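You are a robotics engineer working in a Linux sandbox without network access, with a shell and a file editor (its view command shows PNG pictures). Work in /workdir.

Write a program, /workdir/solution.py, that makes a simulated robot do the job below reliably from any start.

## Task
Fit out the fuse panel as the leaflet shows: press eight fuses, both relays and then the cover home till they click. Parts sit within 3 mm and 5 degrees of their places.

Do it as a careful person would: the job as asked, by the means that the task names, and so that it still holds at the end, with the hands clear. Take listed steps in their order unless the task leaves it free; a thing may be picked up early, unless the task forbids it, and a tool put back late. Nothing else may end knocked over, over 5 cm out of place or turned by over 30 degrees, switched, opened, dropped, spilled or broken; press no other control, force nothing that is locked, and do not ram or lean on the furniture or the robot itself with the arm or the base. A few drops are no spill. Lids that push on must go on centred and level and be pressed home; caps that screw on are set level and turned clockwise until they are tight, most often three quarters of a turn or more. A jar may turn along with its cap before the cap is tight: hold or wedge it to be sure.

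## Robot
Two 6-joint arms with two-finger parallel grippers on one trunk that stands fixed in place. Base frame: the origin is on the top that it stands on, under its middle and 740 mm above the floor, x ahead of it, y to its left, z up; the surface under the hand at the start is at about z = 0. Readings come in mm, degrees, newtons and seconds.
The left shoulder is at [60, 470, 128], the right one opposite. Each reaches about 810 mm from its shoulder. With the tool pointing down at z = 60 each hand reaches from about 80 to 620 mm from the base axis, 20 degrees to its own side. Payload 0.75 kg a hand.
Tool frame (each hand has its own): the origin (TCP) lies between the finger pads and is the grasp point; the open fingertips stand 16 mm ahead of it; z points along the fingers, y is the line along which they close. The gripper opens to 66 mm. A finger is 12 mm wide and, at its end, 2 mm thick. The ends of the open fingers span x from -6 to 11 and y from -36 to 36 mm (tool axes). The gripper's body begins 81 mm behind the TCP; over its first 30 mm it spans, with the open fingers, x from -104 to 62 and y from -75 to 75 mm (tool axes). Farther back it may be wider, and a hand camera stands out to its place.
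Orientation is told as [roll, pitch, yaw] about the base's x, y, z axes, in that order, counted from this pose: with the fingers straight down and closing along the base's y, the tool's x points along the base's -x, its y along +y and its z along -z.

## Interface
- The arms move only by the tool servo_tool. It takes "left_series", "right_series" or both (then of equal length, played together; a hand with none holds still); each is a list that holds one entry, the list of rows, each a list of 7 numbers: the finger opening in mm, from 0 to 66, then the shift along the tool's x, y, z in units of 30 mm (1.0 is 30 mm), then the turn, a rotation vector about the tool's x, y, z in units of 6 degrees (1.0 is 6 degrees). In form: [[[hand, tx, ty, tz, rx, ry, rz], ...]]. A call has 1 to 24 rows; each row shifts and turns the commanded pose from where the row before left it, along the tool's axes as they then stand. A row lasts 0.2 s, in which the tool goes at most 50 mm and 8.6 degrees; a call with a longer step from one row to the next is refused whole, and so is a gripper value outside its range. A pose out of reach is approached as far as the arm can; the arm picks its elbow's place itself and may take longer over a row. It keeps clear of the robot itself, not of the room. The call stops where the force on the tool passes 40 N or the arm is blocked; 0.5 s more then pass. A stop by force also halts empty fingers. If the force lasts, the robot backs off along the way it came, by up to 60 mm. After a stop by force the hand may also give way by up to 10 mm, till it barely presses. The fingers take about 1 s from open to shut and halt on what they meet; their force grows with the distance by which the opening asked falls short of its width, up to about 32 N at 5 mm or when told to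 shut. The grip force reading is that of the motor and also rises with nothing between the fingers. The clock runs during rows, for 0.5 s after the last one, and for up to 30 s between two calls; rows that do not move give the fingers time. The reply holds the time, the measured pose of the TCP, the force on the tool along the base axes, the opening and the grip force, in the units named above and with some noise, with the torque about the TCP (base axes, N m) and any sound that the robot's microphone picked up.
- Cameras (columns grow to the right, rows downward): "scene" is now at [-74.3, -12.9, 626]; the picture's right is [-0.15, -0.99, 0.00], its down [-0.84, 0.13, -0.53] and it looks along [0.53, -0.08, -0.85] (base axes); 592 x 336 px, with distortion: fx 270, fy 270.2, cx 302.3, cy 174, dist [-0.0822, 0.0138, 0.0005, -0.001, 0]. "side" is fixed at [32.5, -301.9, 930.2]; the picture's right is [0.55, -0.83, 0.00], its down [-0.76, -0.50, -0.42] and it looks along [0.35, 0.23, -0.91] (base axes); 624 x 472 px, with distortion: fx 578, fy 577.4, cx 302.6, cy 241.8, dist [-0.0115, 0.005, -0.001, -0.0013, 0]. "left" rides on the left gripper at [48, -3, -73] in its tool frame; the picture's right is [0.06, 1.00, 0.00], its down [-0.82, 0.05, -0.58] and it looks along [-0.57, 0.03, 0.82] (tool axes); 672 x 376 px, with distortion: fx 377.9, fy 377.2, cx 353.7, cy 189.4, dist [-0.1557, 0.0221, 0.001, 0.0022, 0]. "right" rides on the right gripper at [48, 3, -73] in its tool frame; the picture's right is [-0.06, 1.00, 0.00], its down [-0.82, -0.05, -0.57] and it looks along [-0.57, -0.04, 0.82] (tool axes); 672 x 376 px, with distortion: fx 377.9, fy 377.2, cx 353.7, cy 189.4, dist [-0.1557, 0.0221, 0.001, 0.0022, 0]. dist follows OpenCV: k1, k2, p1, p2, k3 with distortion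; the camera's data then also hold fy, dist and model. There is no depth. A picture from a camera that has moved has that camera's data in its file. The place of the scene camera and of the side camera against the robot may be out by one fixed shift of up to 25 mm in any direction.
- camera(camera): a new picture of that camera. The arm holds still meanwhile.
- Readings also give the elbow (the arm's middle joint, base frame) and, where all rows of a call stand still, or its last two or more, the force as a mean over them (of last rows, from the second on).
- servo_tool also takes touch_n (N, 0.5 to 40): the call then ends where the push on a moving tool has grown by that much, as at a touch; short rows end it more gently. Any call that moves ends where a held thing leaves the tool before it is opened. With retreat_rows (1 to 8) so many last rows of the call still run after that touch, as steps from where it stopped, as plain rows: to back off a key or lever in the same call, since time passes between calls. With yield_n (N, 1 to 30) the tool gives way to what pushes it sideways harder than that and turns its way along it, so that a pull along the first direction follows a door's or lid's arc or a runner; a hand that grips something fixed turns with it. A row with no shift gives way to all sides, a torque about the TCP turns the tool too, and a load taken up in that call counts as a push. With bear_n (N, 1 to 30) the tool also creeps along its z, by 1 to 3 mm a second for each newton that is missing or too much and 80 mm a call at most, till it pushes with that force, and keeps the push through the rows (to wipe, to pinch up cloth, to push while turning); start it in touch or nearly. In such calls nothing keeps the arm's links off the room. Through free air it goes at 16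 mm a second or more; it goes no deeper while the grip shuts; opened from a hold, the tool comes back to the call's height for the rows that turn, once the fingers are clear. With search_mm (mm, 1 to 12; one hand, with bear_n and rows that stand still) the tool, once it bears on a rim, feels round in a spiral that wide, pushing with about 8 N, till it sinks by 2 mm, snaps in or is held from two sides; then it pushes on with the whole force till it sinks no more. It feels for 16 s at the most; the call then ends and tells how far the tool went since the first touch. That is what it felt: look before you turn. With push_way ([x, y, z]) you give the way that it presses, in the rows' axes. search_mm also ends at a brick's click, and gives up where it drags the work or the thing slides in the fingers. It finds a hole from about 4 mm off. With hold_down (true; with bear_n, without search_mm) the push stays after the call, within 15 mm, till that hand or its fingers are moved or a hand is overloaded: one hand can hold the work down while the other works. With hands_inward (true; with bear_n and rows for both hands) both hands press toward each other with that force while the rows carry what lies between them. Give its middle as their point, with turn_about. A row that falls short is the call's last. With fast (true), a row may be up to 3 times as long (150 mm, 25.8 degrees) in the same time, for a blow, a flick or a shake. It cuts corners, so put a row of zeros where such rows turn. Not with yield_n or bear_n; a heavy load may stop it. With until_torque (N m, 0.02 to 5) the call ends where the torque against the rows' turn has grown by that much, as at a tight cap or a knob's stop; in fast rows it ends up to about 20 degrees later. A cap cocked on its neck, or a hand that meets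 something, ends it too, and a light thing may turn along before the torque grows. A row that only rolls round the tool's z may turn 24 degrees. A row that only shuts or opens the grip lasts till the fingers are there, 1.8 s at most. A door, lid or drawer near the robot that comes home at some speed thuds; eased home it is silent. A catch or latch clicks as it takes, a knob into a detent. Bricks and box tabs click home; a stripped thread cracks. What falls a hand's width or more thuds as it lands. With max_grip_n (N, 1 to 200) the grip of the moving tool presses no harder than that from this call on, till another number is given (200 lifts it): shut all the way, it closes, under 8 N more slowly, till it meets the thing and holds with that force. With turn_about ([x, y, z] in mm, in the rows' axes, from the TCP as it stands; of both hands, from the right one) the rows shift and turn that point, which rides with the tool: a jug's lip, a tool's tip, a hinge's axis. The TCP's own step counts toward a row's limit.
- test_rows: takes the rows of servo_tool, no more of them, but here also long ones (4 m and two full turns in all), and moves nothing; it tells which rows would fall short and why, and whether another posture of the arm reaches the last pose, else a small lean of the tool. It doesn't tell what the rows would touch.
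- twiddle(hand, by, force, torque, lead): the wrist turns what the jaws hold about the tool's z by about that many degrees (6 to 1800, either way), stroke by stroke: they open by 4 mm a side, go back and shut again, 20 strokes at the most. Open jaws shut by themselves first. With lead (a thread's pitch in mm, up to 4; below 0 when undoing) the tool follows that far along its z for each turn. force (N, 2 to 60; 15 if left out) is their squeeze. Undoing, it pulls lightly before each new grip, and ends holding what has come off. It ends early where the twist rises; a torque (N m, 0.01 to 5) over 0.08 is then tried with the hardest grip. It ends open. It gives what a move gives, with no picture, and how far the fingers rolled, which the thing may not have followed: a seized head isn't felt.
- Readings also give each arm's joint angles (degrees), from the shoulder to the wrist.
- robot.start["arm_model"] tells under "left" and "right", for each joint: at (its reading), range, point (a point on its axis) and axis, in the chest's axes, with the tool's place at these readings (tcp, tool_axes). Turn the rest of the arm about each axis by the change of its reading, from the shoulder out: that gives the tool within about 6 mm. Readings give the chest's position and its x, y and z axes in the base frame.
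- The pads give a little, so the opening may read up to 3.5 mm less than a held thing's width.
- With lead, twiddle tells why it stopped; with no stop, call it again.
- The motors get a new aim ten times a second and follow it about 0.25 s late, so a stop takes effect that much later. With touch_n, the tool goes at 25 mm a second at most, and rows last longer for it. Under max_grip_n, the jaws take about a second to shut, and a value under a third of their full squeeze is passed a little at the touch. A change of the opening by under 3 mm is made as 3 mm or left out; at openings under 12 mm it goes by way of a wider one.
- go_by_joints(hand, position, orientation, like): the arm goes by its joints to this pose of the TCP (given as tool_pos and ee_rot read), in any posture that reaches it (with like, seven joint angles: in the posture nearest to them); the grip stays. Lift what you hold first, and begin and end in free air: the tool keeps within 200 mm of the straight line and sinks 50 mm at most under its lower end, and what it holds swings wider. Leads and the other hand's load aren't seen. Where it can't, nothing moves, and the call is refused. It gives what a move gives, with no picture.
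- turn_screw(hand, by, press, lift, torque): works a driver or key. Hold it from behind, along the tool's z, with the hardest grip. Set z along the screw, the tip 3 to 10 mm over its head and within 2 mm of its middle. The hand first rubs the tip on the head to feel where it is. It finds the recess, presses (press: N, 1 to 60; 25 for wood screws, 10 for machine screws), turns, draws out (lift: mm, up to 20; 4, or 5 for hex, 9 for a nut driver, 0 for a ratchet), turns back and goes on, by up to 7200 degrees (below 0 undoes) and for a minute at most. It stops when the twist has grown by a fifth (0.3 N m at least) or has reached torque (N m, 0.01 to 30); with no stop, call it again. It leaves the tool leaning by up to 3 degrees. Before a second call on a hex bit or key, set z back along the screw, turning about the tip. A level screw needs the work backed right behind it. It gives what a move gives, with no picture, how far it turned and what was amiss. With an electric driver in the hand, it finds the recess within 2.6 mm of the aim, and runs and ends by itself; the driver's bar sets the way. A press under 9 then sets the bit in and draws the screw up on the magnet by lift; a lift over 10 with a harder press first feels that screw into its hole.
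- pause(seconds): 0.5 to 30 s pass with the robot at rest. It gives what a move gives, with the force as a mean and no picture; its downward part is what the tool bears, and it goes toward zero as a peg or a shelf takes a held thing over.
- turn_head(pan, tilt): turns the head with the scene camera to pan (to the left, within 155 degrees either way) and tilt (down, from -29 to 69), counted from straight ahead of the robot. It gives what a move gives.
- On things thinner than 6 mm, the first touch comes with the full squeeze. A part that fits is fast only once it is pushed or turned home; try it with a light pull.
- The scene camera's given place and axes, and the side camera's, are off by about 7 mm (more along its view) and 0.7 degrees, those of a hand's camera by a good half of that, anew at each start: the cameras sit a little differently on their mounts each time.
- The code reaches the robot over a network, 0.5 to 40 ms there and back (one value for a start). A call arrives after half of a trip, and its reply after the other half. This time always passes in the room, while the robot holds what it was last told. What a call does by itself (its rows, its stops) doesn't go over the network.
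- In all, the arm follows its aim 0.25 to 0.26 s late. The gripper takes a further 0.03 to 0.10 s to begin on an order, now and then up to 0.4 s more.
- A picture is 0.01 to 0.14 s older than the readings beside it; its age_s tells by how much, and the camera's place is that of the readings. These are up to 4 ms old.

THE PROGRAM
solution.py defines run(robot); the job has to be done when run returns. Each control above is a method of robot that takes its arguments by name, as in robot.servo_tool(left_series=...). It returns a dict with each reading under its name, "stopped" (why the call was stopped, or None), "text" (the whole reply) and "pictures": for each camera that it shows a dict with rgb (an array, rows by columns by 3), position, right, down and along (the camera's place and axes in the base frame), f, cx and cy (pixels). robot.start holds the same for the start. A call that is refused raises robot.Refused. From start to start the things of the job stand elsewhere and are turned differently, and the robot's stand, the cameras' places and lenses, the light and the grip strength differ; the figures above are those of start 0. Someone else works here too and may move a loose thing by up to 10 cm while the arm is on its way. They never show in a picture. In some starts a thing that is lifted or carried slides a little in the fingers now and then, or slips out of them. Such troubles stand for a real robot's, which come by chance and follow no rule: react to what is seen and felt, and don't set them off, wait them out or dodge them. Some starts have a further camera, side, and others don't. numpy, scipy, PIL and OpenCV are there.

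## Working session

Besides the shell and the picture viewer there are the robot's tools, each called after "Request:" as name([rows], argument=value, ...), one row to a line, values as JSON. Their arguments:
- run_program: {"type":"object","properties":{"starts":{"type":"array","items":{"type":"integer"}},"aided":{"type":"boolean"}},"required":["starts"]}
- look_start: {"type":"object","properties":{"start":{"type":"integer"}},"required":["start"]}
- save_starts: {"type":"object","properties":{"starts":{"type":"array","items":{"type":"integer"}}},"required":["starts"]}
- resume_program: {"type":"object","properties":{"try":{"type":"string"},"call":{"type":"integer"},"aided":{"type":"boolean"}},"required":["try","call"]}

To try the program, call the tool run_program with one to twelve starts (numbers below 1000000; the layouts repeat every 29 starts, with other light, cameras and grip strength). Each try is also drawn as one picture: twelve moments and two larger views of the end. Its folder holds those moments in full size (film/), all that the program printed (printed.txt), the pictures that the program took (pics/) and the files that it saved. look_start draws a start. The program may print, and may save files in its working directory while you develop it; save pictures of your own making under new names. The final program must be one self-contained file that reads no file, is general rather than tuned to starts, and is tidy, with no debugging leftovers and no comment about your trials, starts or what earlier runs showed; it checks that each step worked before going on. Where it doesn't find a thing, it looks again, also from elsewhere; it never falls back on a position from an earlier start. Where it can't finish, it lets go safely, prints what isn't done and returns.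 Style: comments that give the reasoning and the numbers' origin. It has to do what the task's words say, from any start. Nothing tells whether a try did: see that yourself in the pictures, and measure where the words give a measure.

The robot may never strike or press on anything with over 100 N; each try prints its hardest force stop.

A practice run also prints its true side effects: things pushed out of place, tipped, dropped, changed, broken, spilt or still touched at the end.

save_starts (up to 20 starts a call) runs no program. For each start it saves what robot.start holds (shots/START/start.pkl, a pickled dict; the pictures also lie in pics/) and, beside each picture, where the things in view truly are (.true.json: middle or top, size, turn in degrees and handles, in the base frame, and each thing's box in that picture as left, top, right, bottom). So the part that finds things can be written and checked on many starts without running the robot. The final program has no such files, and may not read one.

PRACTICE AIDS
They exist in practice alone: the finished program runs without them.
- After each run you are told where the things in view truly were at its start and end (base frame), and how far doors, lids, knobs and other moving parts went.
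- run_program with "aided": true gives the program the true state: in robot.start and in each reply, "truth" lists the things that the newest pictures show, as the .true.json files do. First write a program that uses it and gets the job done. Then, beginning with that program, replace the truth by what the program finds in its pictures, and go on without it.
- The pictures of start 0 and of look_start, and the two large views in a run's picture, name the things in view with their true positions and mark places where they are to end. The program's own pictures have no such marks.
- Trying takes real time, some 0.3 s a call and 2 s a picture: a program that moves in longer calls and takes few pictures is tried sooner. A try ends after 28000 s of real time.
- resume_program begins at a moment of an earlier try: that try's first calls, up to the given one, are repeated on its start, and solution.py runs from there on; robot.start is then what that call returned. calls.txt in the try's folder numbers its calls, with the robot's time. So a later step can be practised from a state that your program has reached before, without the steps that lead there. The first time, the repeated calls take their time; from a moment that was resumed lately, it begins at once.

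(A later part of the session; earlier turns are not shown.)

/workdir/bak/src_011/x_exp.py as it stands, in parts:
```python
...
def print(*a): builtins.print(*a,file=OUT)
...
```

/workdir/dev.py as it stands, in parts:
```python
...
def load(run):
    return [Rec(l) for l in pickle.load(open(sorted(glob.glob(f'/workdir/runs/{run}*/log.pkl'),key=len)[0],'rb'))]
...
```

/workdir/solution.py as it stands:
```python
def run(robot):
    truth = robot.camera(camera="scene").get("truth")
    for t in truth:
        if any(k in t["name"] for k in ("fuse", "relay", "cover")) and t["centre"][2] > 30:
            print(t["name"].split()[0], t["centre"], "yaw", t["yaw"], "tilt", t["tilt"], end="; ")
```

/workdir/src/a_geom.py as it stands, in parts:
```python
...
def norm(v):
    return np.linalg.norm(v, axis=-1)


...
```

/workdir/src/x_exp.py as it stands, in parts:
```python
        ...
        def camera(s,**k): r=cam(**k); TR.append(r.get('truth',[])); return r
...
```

Request:
resume_program(try="047_start171", call=1226, aided=true)

```text
start 171: the program ran to its end; ended at 1686 s after 1 calls; force stops 0; side effects: none; picture: runs/052_start171/film.png
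truly, at the start (base frame, mm): red blade fuse middle [200.0, -111.0, 3.0], turned 162.0 degrees; blue blade fuse middle [465.0, -80.0, 3.0], turned -54.0 degrees; orange blade fuse middle [119.0, -166.0, 3.0], turned 87.0 degrees; green blade fuse middle [486.0, -133.0, 3.0], turned 139.0 degrees; brown blade fuse middle [453.0, -341.0, 3.0], turned 101.0 degrees; yellow blade fuse middle [254.0, -107.0, 3.0], turned -127.0 degrees; red blade fuse middle [458.0, 24.0, 3.0], turned 126.0 degrees; blue blade fuse middle [161.0, -102.0, 3.0], turned 76.0 degrees; relay middle [444.0, 120.0, 8.0], turned 39.0 degrees; relay middle [241.0, -48.0, 8.0], turned 23.0 degrees; clear panel cover middle [277.0, 127.0, 28.0], turned -161.0 degrees; purple blade fuse middle [335.0, -239.0, 18.0], turned -90.0 degrees; fuse holder middle [355.0, -260.0, 9.0], turned -90.0 degrees; white blade fuse middle [263.0, -281.0, 18.0], turned -90.0 degrees; leaflet middle [630.0, -69.0, 133.0], turned -89.0 degrees; mill paddle middle [325.0, 325.0, 62.0], turned -90.0 degrees
truly, at the end (base frame, mm): red blade fuse middle [385.0, 12.0, 40.0], turned 90.0 degrees; blue blade fuse middle [338.0, -87.0, 40.0], turned -90.0 degrees; orange blade fuse middle [385.0, -54.0, 40.0], turned 90.0 degrees; green blade fuse middle [385.0, -87.0, 40.0], turned 90.0 degrees; brown blade fuse middle [338.0, 12.0, 40.0], turned 90.0 degrees; yellow blade fuse middle [338.0, -21.0, 40.0], turned 90.0 degrees; red blade fuse middle [338.0, -54.0, 40.0], turned 90.0 degrees; blue blade fuse middle [385.0, -21.0, 40.0], turned 90.0 degrees; relay middle [338.0, -128.0, 46.0], turned 90.0 degrees; relay middle [385.0, -128.0, 46.0], turned 90.0 degrees; clear panel cover middle [355.0, -60.0, 58.0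], turned -90.0 degrees; food mill bowl middle [377.0, 565.0, 66.0], turned -90.0 degrees; small pumpkin roll middle [265.0, -520.0, 37.0], turned -90.0 degrees; sugared slate board middle [265.0, -520.0, 4.0], turned -90.0 degrees; mill paddle middle [325.0, 325.0, 62.0], turned -90.0 degrees; bearing sleeve middle [410.0, 360.0, 32.0], turned -90.0 degrees
red [385.0, 12.0, 40.0] yaw 90.0 tilt 0; blue [338.0, -87.0, 40.0] yaw -90.0 tilt 1; orange [385.0, -54.0, 40.0] yaw 90.0 tilt 0; green [385.0, -87.0, 40.0] yaw 90.0 tilt 0; brown [338.0, 12.0, 40.0] yaw 90.0 tilt 0; yellow [338.0, -21.0, 40.0] yaw 90.0 tilt 1; red [338.0, -54.0, 40.0] yaw 90.0 tilt 0; blue [385.0, -21.0, 40.0] yaw 90.0 tilt 2; relay [338.0, -128.0, 46.0] yaw 90.0 tilt 0; relay [385.0, -128.0, 46.0] yaw 90.0 tilt 0; clear [355.0, -60.0, 58.0] yaw -90.0 tilt 0;
```

```bash
cd /workdir && cp bak/final1.py solution.py && md5sum solution.py && ls runs/047_start165/pics | sed -n 1,60p | tr '\n' ' '; ls v | head -50 | tr '\n' ' '; ls | tr '\n' ' '
```

```text
bac7f688eee5847f27ba3c0c8374b3f2  solution.py
000_left.json 000_left.png 000_right.json 000_right.png 000_scene.json 000_scene.png 000_side.json 000_side.png 007_left.json 007_left.png 013_left.json 013_left.png 019_left.json 019_left.png 025_left.json 025_left.png 029_left.json 029_left.png 032_left.json 032_left.png 036_left.json 036_left.png 039_left.json 039_left.png 044_right.json 044_right.png 049_right.json 049_right.png 053_right.json 053_right.png 056_right.json 056_right.png 061_right.json 061_right.png 065_right.json 065_right.png 068_right.json 068_right.png 072_right.json 072_right.png 075_right.json 075_right.png 079_right.json 079_right.png 082_right.json 082_right.png 086_right.json 086_right.png 089_right.json 089_right.png 093_right.json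 093_right.png 096_right.json 096_right.png 099_right.json 099_right.png 103_right.json 103_right.png 106_right.json 106_right.png D1.pkl D2.pkl D4.pkl S.pkl a.png b.png ba.pkl c.png cams.pkl d.png e1.png e2.png e3.png e4.png e5.png panels.pkl plate.npy scatter.png __pycache__ astcmp.py ba2.py ba7.py bad.py bak build.sh cal.py cal2.py cal3.py cal4.py cal5.py cal6.py com.py dev.py dg.py dg2.py e1.py e2.py ed.py fitdims.py fl.py kin.py lint.py mkins.py mkw.py mont.py mv.py mv2.py old pics probe.py runs seqs.py shots show.py solution.py src st1.py st10.py st2.py st3.py st4.py st5.py st6.py st7.py st8.py st9.py start0 t.py t2.py t_col.py t_col2.py t_col3.py t_col4.py t_fc.py t_fr.py t_loc.py t_nw.py t_or.py t_plan.py t_sk.py t_sl.py t_sur.py truth.py v vis0.py words.py wrap.py 
```

```bash
cd /workdir && ls pics shots | head -30 | tr '\n' ' '; python3 - <<'EOF'
import glob,json,numpy as np,cv2
# pictures that look most squarely and closely at the leaflet
c=[]
for f in glob.glob('runs/00*/pics/*.json')+glob.glob('runs/047*/pics/0[3-9]*.json'):
    if 'true' in f: continue
    d=json.load(open(f)); p=np.array(d['position']); a=np.array(d['along'])
    t=np.array([629,-60,150.])-p; r=np.linalg.norm(t)
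    if a@t/r>0.93 and a[0]>0.5: c.append((round(r),round(a[0],2),f))
print(sorted(c)[:12])
EOF
```

```text
pics:  shots: 0 1 10 11 12 13 14 15 16 17 18 19 2 20 21 22 23 24 25 26 27 28 29 3 30 31 4 [(851, np.float64(0.82), 'runs/003_start0/pics/043_scene.json')]
```

```bash
cd /workdir && python3 - <<'EOF'
import glob,json,numpy as np,cv2
# rectify the leaflet's face from the pictures that show it largest
th=np.radians(28)
def rect(f,py=-60):
    d=json.load(open(f)); im=cv2.imread(f[:-5]+'.png')
    R=np.array([d['right'],d['down'],d['along']]); p=np.array(d['position'])
    u,v=np.meshgrid(np.arange(215,-215,-0.33),np.arange(305,-5,-0.33))
    P=np.stack([558+v*np.sin(th),py+u,v*np.cos(th)],-1); L=(P-p)@R.T
    x,y=L[...,0]/L[...,2],L[...,1]/L[...,2]; r2=np.minimum(x*x+y*y,2.5); k=d['dist']; s=1+r2*(k[0]+r2*k[1])
    m=np.stack([x*s*d['f']+d['cx'],y*s*d['fy']+d['cy']],-1).astype(np.float32); m[L[...,2]<1]=-1
    return cv2.remap(im,m,None,cv2.INTER_CUBIC)
c=[]
for f in glob.glob('runs/00[1-9]_start0/pics/*.json'):
    if 'true' in f or 'scene' in f or 'side' in f: continue
    d=json.load(open(f)); p=np.array(d['position']); a=np.array(d['along'])
    t=np.array([629,-10,140.])-p; r=np.linalg.norm(t)
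    if a@t/r>0.75 and t[0]>100: c.append((round(r),round(a[0],2),f))
print(sorted(c)[:14])
EOF
```

```text
[(307, np.float64(0.9), 'runs/003_start0/pics/012_right.json'), (341, np.float64(0.91), 'runs/003_start0/pics/014_right.json'), (363, np.float64(0.57), 'runs/003_start0/pics/000_left.json'), (377, np.float64(0.58), 'runs/003_start0/pics/007_right.json')]
```

```bash
cd /workdir && python3 - <<'EOF'
import cv2,numpy as np
a=[cv2.resize(cv2.imread(f'runs/003_start0/pics/{n}_right.png'),None,fx=2,fy=2,interpolation=cv2.INTER_CUBIC) for n in ('012','014')]
cv2.imwrite('v/leaf.png',np.vstack(a))
EOF
```

```text
(no output)
```

View /workdir/v/leaf.png

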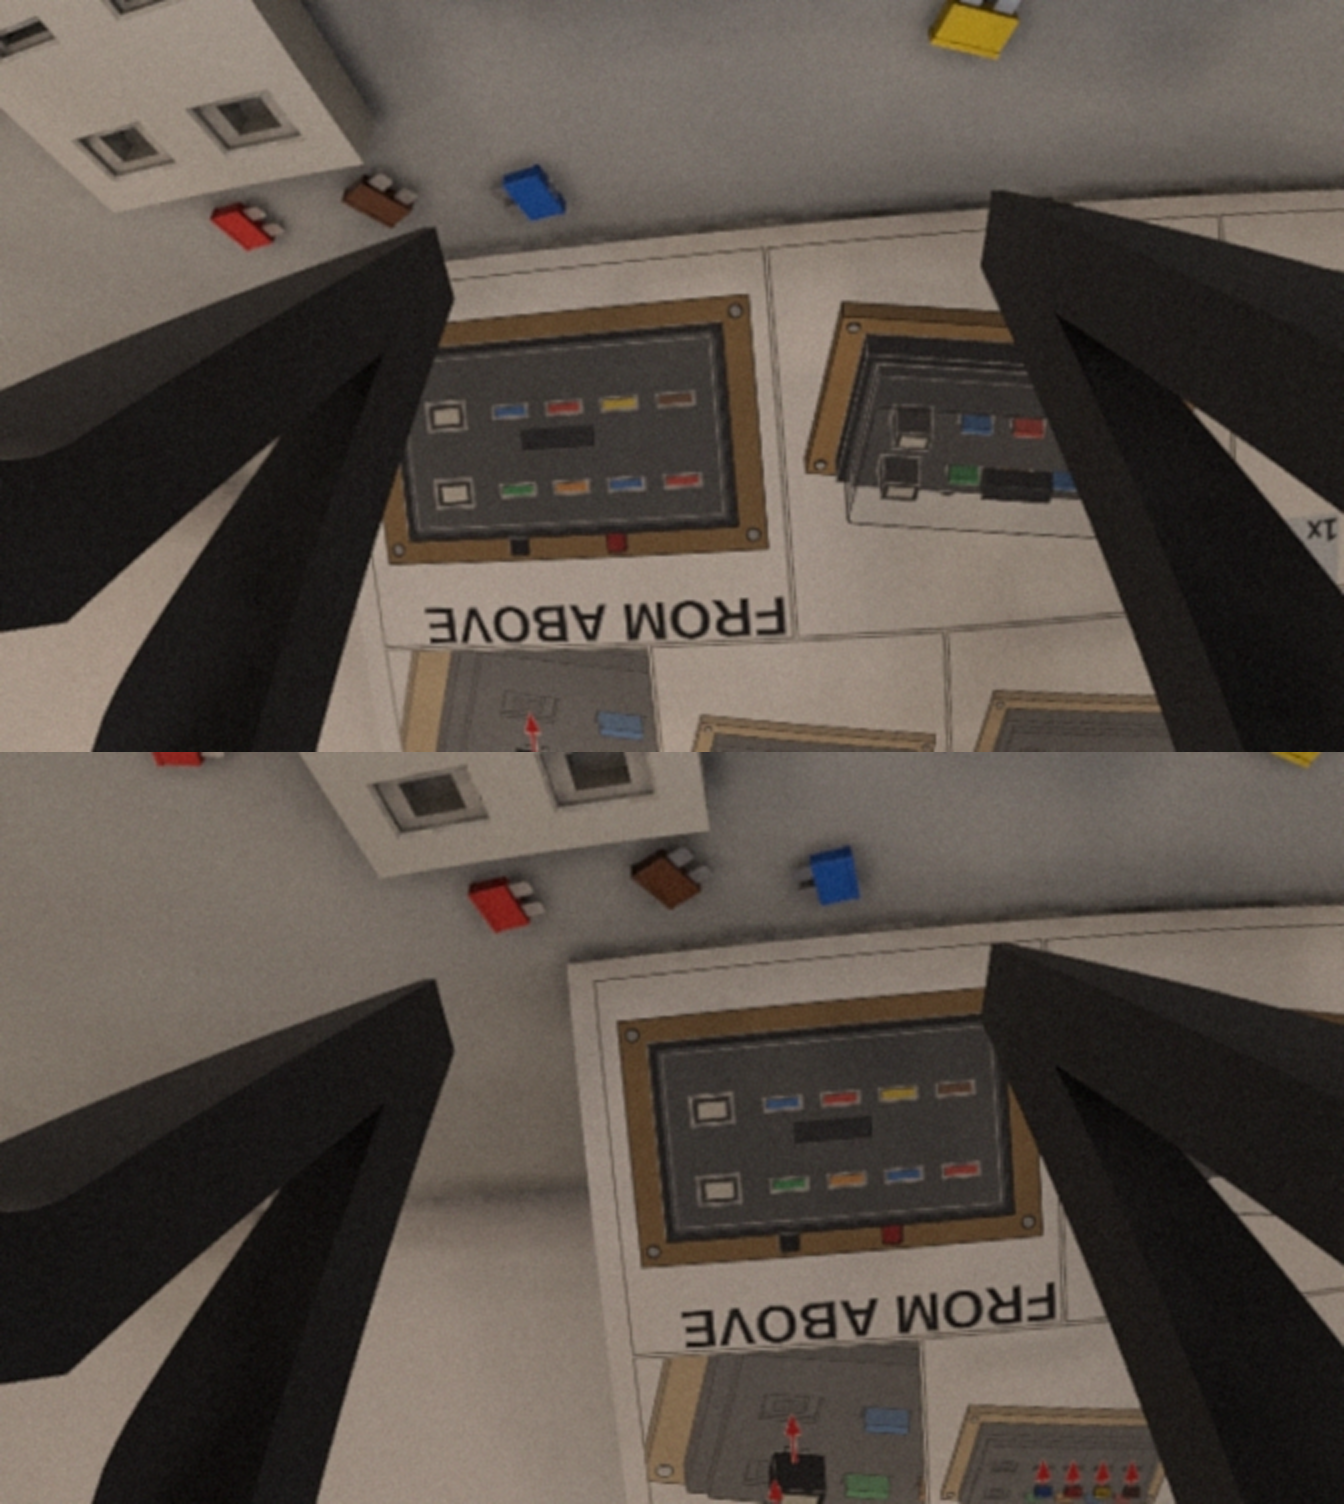

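```bash
cd /workdir && cat > probe.py <<'EOF'
def run(robot):
    truth = robot.camera(camera="scene").get("truth")
    print("tilts", [(t["name"].split()[0], t["tilt"]) for t in truth
                    if any(k in t["name"] for k in ("fuse", "relay", "cover")) and t["centre"][2] > 30])
EOF
cp probe.py solution.py
```

```text
(no output)
```

Request:
resume_program(try="047_start173", call=1027, aided=true)

```text
start 173: the program ran to its end; ended at 1379 s after 1 calls; force stops 0; side effects: none; picture: runs/053_start173/film.png
truly, at the start (base frame, mm): red blade fuse middle [475.0, -50.0, 3.0], turned 19.0 degrees; blue blade fuse middle [200.0, -322.0, 3.0], turned -43.0 degrees; orange blade fuse middle [477.0, 41.0, 3.0], turned -98.0 degrees; green blade fuse middle [245.0, -115.0, 3.0], turned -36.0 degrees; brown blade fuse middle [167.0, -16.0, 3.0], turned -129.0 degrees; yellow blade fuse middle [436.0, -198.0, 3.0], turned -107.0 degrees; red blade fuse middle [256.0, 3.0, 3.0], turned -62.0 degrees; blue blade fuse middle [351.0, -366.0, 3.0], turned -7.0 degrees; relay middle [482.0, -148.0, 8.0], turned 36.0 degrees; relay middle [370.0, -195.0, 8.0], turned -110.0 degrees; clear panel cover middle [177.0, 120.0, 28.0], turned 8.0 degrees; purple blade fuse middle [335.0, -239.0, 18.0], turned -90.0 degrees; fuse holder middle [355.0, -260.0, 9.0], turned -90.0 degrees; white blade fuse middle [263.0, -281.0, 18.0], turned -90.0 degrees; mill paddle middle [325.0, 325.0, 62.0], turned -90.0 degrees; brass crank nut middle [410.0, 290.0, 16.0], turned -90.0 degrees
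truly, at the end (base frame, mm): red blade fuse middle [338.0, -54.0, 40.0], turned 90.0 degrees; blue blade fuse middle [338.0, -87.0, 41.0], turned 90.0 degrees; orange blade fuse middle [385.0, -54.0, 40.0], turned 90.0 degrees; green blade fuse middle [385.0, -87.0, 40.0], turned 90.0 degrees; brown blade fuse middle [338.0, 12.0, 40.0], turned 90.0 degrees; yellow blade fuse middle [338.0, -21.0, 40.0], turned 90.0 degrees; red blade fuse middle [385.0, 12.0, 41.0], turned 90.0 degrees; blue blade fuse middle [385.0, -21.0, 40.0], turned 90.0 degrees; relay middle [385.0, -128.0, 46.0], turned 90.0 degrees; relay middle [338.0, -128.0, 46.0], turned 90.0 degrees; clear panel cover middle [355.0, -60.0, 58.0], turned 90.0 degrees; food mill bowl middle [377.0, 565.0, 66.0], turned -90.0 degrees; small pumpkin roll middle [265.0, -520.0, 37.0], turned -90.0 degrees; mill paddle middle [325.0, 325.0, 62.0], turned -90.0 degrees; sugared slate board middle [265.0, -520.0, 4.0], turned -90.0 degrees; bearing sleeve middle [410.0, 360.0, 32.0], turned -90.0 degrees
tilts [('red', 0), ('blue', 2), ('orange', 0), ('green', 0), ('brown', 0), ('yellow', 1), ('red', 1), ('blue', 0), ('relay', 0), ('relay', 0), ('clear', 0)]
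```

Request:
resume_program(try="047_start169", call=919, aided=true)

```text
start 169: the program ran to its end; ended at 1158 s after 1 calls; force stops 0; side effects: none; picture: runs/054_start169/film.png
truly, at the start (base frame, mm): red blade fuse middle [302.0, -374.0, 3.0], turned 100.0 degrees; blue blade fuse middle [463.0, -11.0, 3.0], turned -147.0 degrees; orange blade fuse middle [480.0, -78.0, 3.0], turned 15.0 degrees; green blade fuse middle [181.0, -108.0, 3.0], turned 56.0 degrees; brown blade fuse middle [265.0, -350.0, 3.0], turned 104.0 degrees; yellow blade fuse middle [372.0, -376.0, 3.0], turned -139.0 degrees; red blade fuse middle [190.0, -162.0, 3.0], turned -133.0 degrees; blue blade fuse middle [502.0, -237.0, 3.0], turned -57.0 degrees; relay middle [492.0, -125.0, 8.0], turned 84.0 degrees; relay middle [90.0, -164.0, 8.0], turned 83.0 degrees; clear panel cover middle [269.0, 123.0, 28.0], turned 19.0 degrees; fuse holder middle [355.0, -260.0, 9.0], turned -90.0 degrees; purple blade fuse middle [335.0, -239.0, 18.0], turned -90.0 degrees; white blade fuse middle [263.0, -281.0, 18.0], turned -90.0 degrees; small pumpkin roll middle [265.0, -520.0, 37.0], turned -90.0 degrees; sugared slate board middle [265.0, -520.0, 4.0], turned -90.0 degrees
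truly, at the end (base frame, mm): red blade fuse middle [385.0, 12.0, 40.0], turned 90.0 degrees; blue blade fuse middle [338.0, -87.0, 40.0], turned 90.0 degrees; orange blade fuse middle [385.0, -54.0, 41.0], turned 90.0 degrees; green blade fuse middle [385.0, -87.0, 41.0], turned 90.0 degrees; brown blade fuse middle [338.0, 12.0, 40.0], turned 90.0 degrees; yellow blade fuse middle [338.0, -21.0, 40.0], turned 90.0 degrees; red blade fuse middle [338.0, -54.0, 41.0], turned 90.0 degrees; blue blade fuse middle [385.0, -21.0, 40.0], turned 90.0 degrees; relay middle [338.0, -128.0, 47.0], turned 90.0 degrees; relay middle [385.0, -128.0, 47.0], turned 90.0 degrees; clear panel cover middle [355.0, -60.0, 58.0], turned 90.0 degrees; food mill bowl middle [377.0, 565.0, 66.0], turned -90.0 degrees; small pumpkin roll middle [265.0, -520.0, 37.0], turned -90.0 degrees; sugared slate board middle [265.0, -520.0, 4.0], turned -90.0 degrees; mill paddle middle [325.0, 325.0, 62.0], turned -90.0 degrees; bearing sleeve middle [410.0, 360.0, 32.0], turned -90.0 degrees
tilts [('red', 0), ('blue', 1), ('orange', 1), ('green', 1), ('brown', 1), ('yellow', 1), ('red', 1), ('blue', 0), ('relay', 2), ('relay', 1), ('clear', 0)]
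```

Request:
resume_program(try="047_start170", call=930, aided=true)

```text
start 170: the program ran to its end; ended at 1185 s after 1 calls; force stops 0; side effects: none; picture: runs/055_start170/film.png
truly, at the start (base frame, mm): red blade fuse middle [284.0, -415.0, 3.0], turned -6.0 degrees; blue blade fuse middle [281.0, -251.0, 3.0], turned -173.0 degrees; orange blade fuse middle [470.0, 28.0, 3.0], turned 178.0 degrees; green blade fuse middle [229.0, -183.0, 3.0], turned 49.0 degrees; brown blade fuse middle [464.0, -265.0, 3.0], turned -73.0 degrees; yellow blade fuse middle [371.0, -270.0, 3.0], turned -129.0 degrees; red blade fuse middle [419.0, -455.0, 3.0], turned 133.0 degrees; blue blade fuse middle [478.0, -338.0, 3.0], turned 53.0 degrees; relay middle [541.0, -412.0, 8.0], turned -39.0 degrees; relay middle [202.0, -125.0, 8.0], turned -19.0 degrees; clear panel cover middle [251.0, 73.0, 28.0], turned 5.0 degrees; food mill bowl middle [377.0, 515.0, 66.0], turned -90.0 degrees; purple blade fuse middle [301.0, -303.0, 18.0], turned -93.0 degrees; white blade fuse middle [227.0, -342.0, 18.0], turned -93.0 degrees; fuse holder middle [320.0, -325.0, 9.0], turned -93.0 degrees; bearing sleeve middle [410.0, 310.0, 32.0], turned -90.0 degrees
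truly, at the end (base frame, mm): red blade fuse middle [338.0, -104.0, 40.0], turned 90.0 degrees; blue blade fuse middle [385.0, -71.0, 40.0], turned 90.0 degrees; orange blade fuse middle [385.0, -104.0, 40.0], turned 90.0 degrees; green blade fuse middle [385.0, -137.0, 40.0], turned 90.0 degrees; brown blade fuse middle [338.0, -38.0, 40.0], turned 90.0 degrees; yellow blade fuse middle [338.0, -71.0, 40.0], turned 90.0 degrees; red blade fuse middle [385.0, -38.0, 40.0], turned 90.0 degrees; blue blade fuse middle [338.0, -137.0, 41.0], turned 90.0 degrees; relay middle [385.0, -178.0, 46.0], turned 90.0 degrees; relay middle [338.0, -178.0, 47.0], turned 90.0 degrees; clear panel cover middle [355.0, -110.0, 58.0], turned -90.0 degrees; food mill bowl middle [377.0, 515.0, 66.0], turned -90.0 degrees; small pumpkin roll middle [265.0, -570.0, 37.0], turned -90.0 degrees; white blade fuse middle [227.0, -342.0, 18.0], turned -93.0 degrees; sugared slate board middle [265.0, -570.0, 4.0], turned -90.0 degrees; purple blade fuse middle [301.0, -304.0, 18.0], turned -93.0 degrees
tilts [('red', 0), ('blue', 1), ('orange', 1), ('green', 0), ('brown', 1), ('yellow', 1), ('red', 1), ('blue', 0), ('relay', 0), ('relay', 1), ('clear', 0)]
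```

Request:
resume_program(try="047_start174", call=833, aided=true)

```text
start 174: the program ran to its end; ended at 1042 s after 1 calls; force stops 0; side effects: none; picture: runs/056_start174/film.png
truly, at the start (base frame, mm): red blade fuse middle [502.0, -230.0, 3.0], turned 7.0 degrees; blue blade fuse middle [508.0, -133.0, 3.0], turned -170.0 degrees; orange blade fuse middle [227.0, -77.0, 3.0], turned -130.0 degrees; green blade fuse middle [230.0, -282.0, 3.0], turned -165.0 degrees; brown blade fuse middle [500.0, -178.0, 3.0], turned 31.0 degrees; yellow blade fuse middle [459.0, -2.0, 3.0], turned 70.0 degrees; red blade fuse middle [422.0, -291.0, 3.0], turned -20.0 degrees; blue blade fuse middle [167.0, -112.0, 3.0], turned 20.0 degrees; relay middle [383.0, -322.0, 8.0], turned -3.0 degrees; relay middle [284.0, -143.0, 12.0], turned -1.0 degrees; clear panel cover middle [281.0, 196.0, 28.0], turned -156.0 degrees; white blade fuse middle [263.0, -231.0, 18.0], turned -90.0 degrees; purple blade fuse middle [335.0, -189.0, 18.0], turned -90.0 degrees; fuse holder middle [355.0, -210.0, 9.0], turned -90.0 degrees; small pumpkin roll middle [265.0, -470.0, 37.0], turned -90.0 degrees; leaflet middle [629.0, -10.0, 133.0], turned -90.0 degrees
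truly, at the end (base frame, mm): red blade fuse middle [385.0, 62.0, 40.0], turned 90.0 degrees; blue blade fuse middle [338.0, -37.0, 40.0], turned 90.0 degrees; orange blade fuse middle [385.0, -4.0, 40.0], turned 90.0 degrees; green blade fuse middle [385.0, -37.0, 40.0], turned 90.0 degrees; brown blade fuse middle [338.0, 62.0, 40.0], turned 90.0 degrees; yellow blade fuse middle [338.0, 29.0, 40.0], turned 90.0 degrees; red blade fuse middle [338.0, -4.0, 40.0], turned 90.0 degrees; blue blade fuse middle [385.0, 29.0, 41.0], turned 90.0 degrees; relay middle [385.0, -78.0, 47.0], turned 90.0 degrees; relay middle [338.0, -78.0, 46.0], turned 90.0 degrees; clear panel cover middle [355.0, -10.0, 58.0], turned -89.0 degrees; small pumpkin roll middle [265.0, -470.0, 37.0], turned -90.0 degrees; mill paddle middle [325.0, 375.0, 62.0], turned -90.0 degrees; food mill bowl middle [377.0, 616.0, 66.0], turned -90.0 degrees; sugared slate board middle [265.0, -470.0, 4.0], turned -90.0 degrees; bearing sleeve middle [410.0, 410.0, 32.0], turned -90.0 degrees
tilts [('red', 0), ('blue', 1), ('orange', 1), ('green', 0), ('brown', 1), ('yellow', 0), ('red', 0), ('blue', 0), ('relay', 1), ('relay', 0), ('clear', 0)]
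```

Request:
resume_program(try="047_start168", call=939, aided=true)

```text
start 168: the program ran to its end; ended at 1247 s after 1 calls; force stops 0; side effects: none; picture: runs/057_start168/film.png
truly, at the start (base frame, mm): red blade fuse middle [312.0, -371.0, 3.0], turned 24.0 degrees; blue blade fuse middle [111.0, -246.0, 3.0], turned 61.0 degrees; orange blade fuse middle [157.0, -61.0, 3.0], turned 93.0 degrees; green blade fuse middle [186.0, -206.0, 3.0], turned 85.0 degrees; brown blade fuse middle [479.0, -1.0, 3.0], turned 41.0 degrees; yellow blade fuse middle [203.0, -54.0, 3.0], turned 159.0 degrees; red blade fuse middle [190.0, -255.0, 3.0], turned -85.0 degrees; blue blade fuse middle [455.0, -53.0, 3.0], turned 13.0 degrees; relay middle [474.0, -124.0, 8.0], turned -2.0 degrees; relay middle [375.0, -381.0, 8.0], turned -121.0 degrees; clear panel cover middle [333.0, 162.0, 28.0], turned 18.0 degrees; purple blade fuse middle [335.0, -239.0, 18.0], turned -90.0 degrees; white blade fuse middle [263.0, -281.0, 18.0], turned -90.0 degrees; fuse holder middle [355.0, -260.0, 9.0], turned -90.0 degrees; brass crank nut middle [410.0, 290.0, 16.0], turned -90.0 degrees; mill paddle middle [325.0, 325.0, 62.0], turned -90.0 degrees
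truly, at the end (base frame, mm): red blade fuse middle [385.0, 12.0, 40.0], turned 90.0 degrees; blue blade fuse middle [338.0, -87.0, 40.0], turned 90.0 degrees; orange blade fuse middle [385.0, -54.0, 40.0], turned 90.0 degrees; green blade fuse middle [385.0, -87.0, 41.0], turned 90.0 degrees; brown blade fuse middle [338.0, 12.0, 41.0], turned 90.0 degrees; yellow blade fuse middle [338.0, -21.0, 40.0], turned 90.0 degrees; red blade fuse middle [338.0, -54.0, 40.0], turned 90.0 degrees; blue blade fuse middle [385.0, -21.0, 40.0], turned 90.0 degrees; relay middle [385.0, -128.0, 46.0], turned 90.0 degrees; relay middle [338.0, -128.0, 46.0], turned 90.0 degrees; clear panel cover middle [355.0, -60.0, 58.0], turned 90.0 degrees; food mill bowl middle [377.0, 565.0, 66.0], turned -90.0 degrees; small pumpkin roll middle [265.0, -520.0, 37.0], turned -90.0 degrees; sugared slate board middle [265.0, -520.0, 4.0], turned -90.0 degrees; mill paddle middle [325.0, 325.0, 62.0], turned -90.0 degrees; bearing sleeve middle [410.0, 360.0, 32.0], turned -90.0 degrees
tilts [('red', 1), ('blue', 1), ('orange', 0), ('green', 1), ('brown', 0), ('yellow', 1), ('red', 1), ('blue', 1), ('relay', 0), ('relay', 0), ('clear', 0)]
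```

Request:
resume_program(try="047_start176", call=854, aided=true)

```text
start 176: the program ran to its end; ended at 1104 s after 1 calls; force stops 0; side effects: none; picture: runs/058_start176/film.png
truly, at the start (base frame, mm): red blade fuse middle [453.0, -386.0, 3.0], turned -159.0 degrees; blue blade fuse middle [179.0, -230.0, 3.0], turned 2.0 degrees; orange blade fuse middle [481.0, -15.0, 3.0], turned -98.0 degrees; green blade fuse middle [505.0, -215.0, 3.0], turned -141.0 degrees; brown blade fuse middle [406.0, -385.0, 3.0], turned 39.0 degrees; yellow blade fuse middle [235.0, -49.0, 3.0], turned -126.0 degrees; red blade fuse middle [182.0, -114.0, 3.0], turned 172.0 degrees; blue blade fuse middle [490.0, -165.0, 3.0], turned -169.0 degrees; relay middle [480.0, -109.0, 8.0], turned -129.0 degrees; relay middle [124.0, -68.0, 8.0], turned 63.0 degrees; clear panel cover middle [277.0, 150.0, 28.0], turned -1.0 degrees; food mill bowl middle [377.0, 565.0, 66.0], turned -90.0 degrees; bearing sleeve middle [410.0, 360.0, 32.0], turned -90.0 degrees; thumb nut middle [465.0, 365.0, 16.0], turned -90.0 degrees; fuse holder middle [355.0, -260.0, 9.0], turned -90.0 degrees; purple blade fuse middle [335.0, -239.0, 18.0], turned -90.0 degrees
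truly, at the end (base frame, mm): red blade fuse middle [338.0, -54.0, 41.0], turned 90.0 degrees; blue blade fuse middle [385.0, -21.0, 40.0], turned 90.0 degrees; orange blade fuse middle [385.0, -54.0, 40.0], turned 90.0 degrees; green blade fuse middle [385.0, -87.0, 40.0], turned 90.0 degrees; brown blade fuse middle [338.0, 12.0, 40.0], turned 90.0 degrees; yellow blade fuse middle [338.0, -21.0, 40.0], turned 90.0 degrees; red blade fuse middle [385.0, 12.0, 41.0], turned 90.0 degrees; blue blade fuse middle [338.0, -87.0, 40.0], turned 90.0 degrees; relay middle [338.0, -128.0, 46.0], turned 90.0 degrees; relay middle [385.0, -128.0, 46.0], turned 90.0 degrees; clear panel cover middle [355.0, -60.0, 58.0], turned 90.0 degrees; food mill bowl middle [377.0, 565.0, 66.0], turned -90.0 degrees; small pumpkin roll middle [265.0, -520.0, 37.0], turned -90.0 degrees; mill paddle middle [325.0, 325.0, 62.0], turned -90.0 degrees; sugared slate board middle [265.0, -520.0, 4.0], turned -90.0 degrees; bearing sleeve middle [410.0, 360.0, 32.0], turned -90.0 degrees
tilts [('red', 1), ('blue', 1), ('orange', 1), ('green', 1), ('brown', 0), ('yellow', 1), ('red', 1), ('blue', 1), ('relay', 0), ('relay', 0), ('clear', 0)]
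```

Request:
resume_program(try="047_start166", call=889, aided=true)

```text
start 166: the program ran to its end; ended at 1208 s after 1 calls; force stops 0; side effects: none; picture: runs/059_start166/film.png
truly, at the start (base frame, mm): red blade fuse middle [451.0, -22.0, 3.0], turned 4.0 degrees; blue blade fuse middle [484.0, -161.0, 3.0], turned -145.0 degrees; orange blade fuse middle [264.0, -23.0, 3.0], turned 119.0 degrees; green blade fuse middle [179.0, -67.0, 3.0], turned -85.0 degrees; brown blade fuse middle [252.0, -335.0, 3.0], turned 89.0 degrees; yellow blade fuse middle [473.0, -374.0, 3.0], turned -127.0 degrees; red blade fuse middle [473.0, -96.0, 3.0], turned 25.0 degrees; blue blade fuse middle [490.0, -22.0, 3.0], turned -145.0 degrees; relay middle [206.0, -81.0, 8.0], turned -79.0 degrees; relay middle [241.0, -176.0, 8.0], turned 16.0 degrees; clear panel cover middle [388.0, 160.0, 28.0], turned -2.0 degrees; purple blade fuse middle [335.0, -239.0, 18.0], turned -90.0 degrees; fuse holder middle [355.0, -260.0, 9.0], turned -90.0 degrees; white blade fuse middle [263.0, -281.0, 18.0], turned -90.0 degrees; brass crank nut middle [410.0, 290.0, 16.0], turned -90.0 degrees; mill paddle middle [325.0, 325.0, 62.0], turned -90.0 degrees
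truly, at the end (base frame, mm): red blade fuse middle [385.0, 12.0, 40.0], turned 90.0 degrees; blue blade fuse middle [338.0, -87.0, 40.0], turned 90.0 degrees; orange blade fuse middle [385.0, -54.0, 40.0], turned 90.0 degrees; green blade fuse middle [385.0, -87.0, 40.0], turned 90.0 degrees; brown blade fuse middle [338.0, 12.0, 40.0], turned 90.0 degrees; yellow blade fuse middle [338.0, -21.0, 40.0], turned 90.0 degrees; red blade fuse middle [338.0, -54.0, 40.0], turned 90.0 degrees; blue blade fuse middle [385.0, -21.0, 40.0], turned 90.0 degrees; relay middle [385.0, -128.0, 46.0], turned 90.0 degrees; relay middle [338.0, -128.0, 46.0], turned 90.0 degrees; clear panel cover middle [355.0, -60.0, 58.0], turned -90.0 degrees; food mill bowl middle [377.0, 566.0, 66.0], turned -90.0 degrees; small pumpkin roll middle [265.0, -520.0, 37.0], turned -90.0 degrees; sugared slate board middle [265.0, -520.0, 4.0], turned -90.0 degrees; mill paddle middle [325.0, 325.0, 62.0], turned -90.0 degrees; bearing sleeve middle [410.0, 360.0, 32.0], turned -90.0 degrees
tilts [('red', 1), ('blue', 0), ('orange', 0), ('green', 0), ('brown', 0), ('yellow', 0), ('red', 1), ('blue', 1), ('relay', 0), ('relay', 0), ('clear', 0)]
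```

```bash
cd /workdir && cp bak/final1.py solution.py && md5sum solution.py
```

```text
bac7f688eee5847f27ba3c0c8374b3f2  solution.py
```

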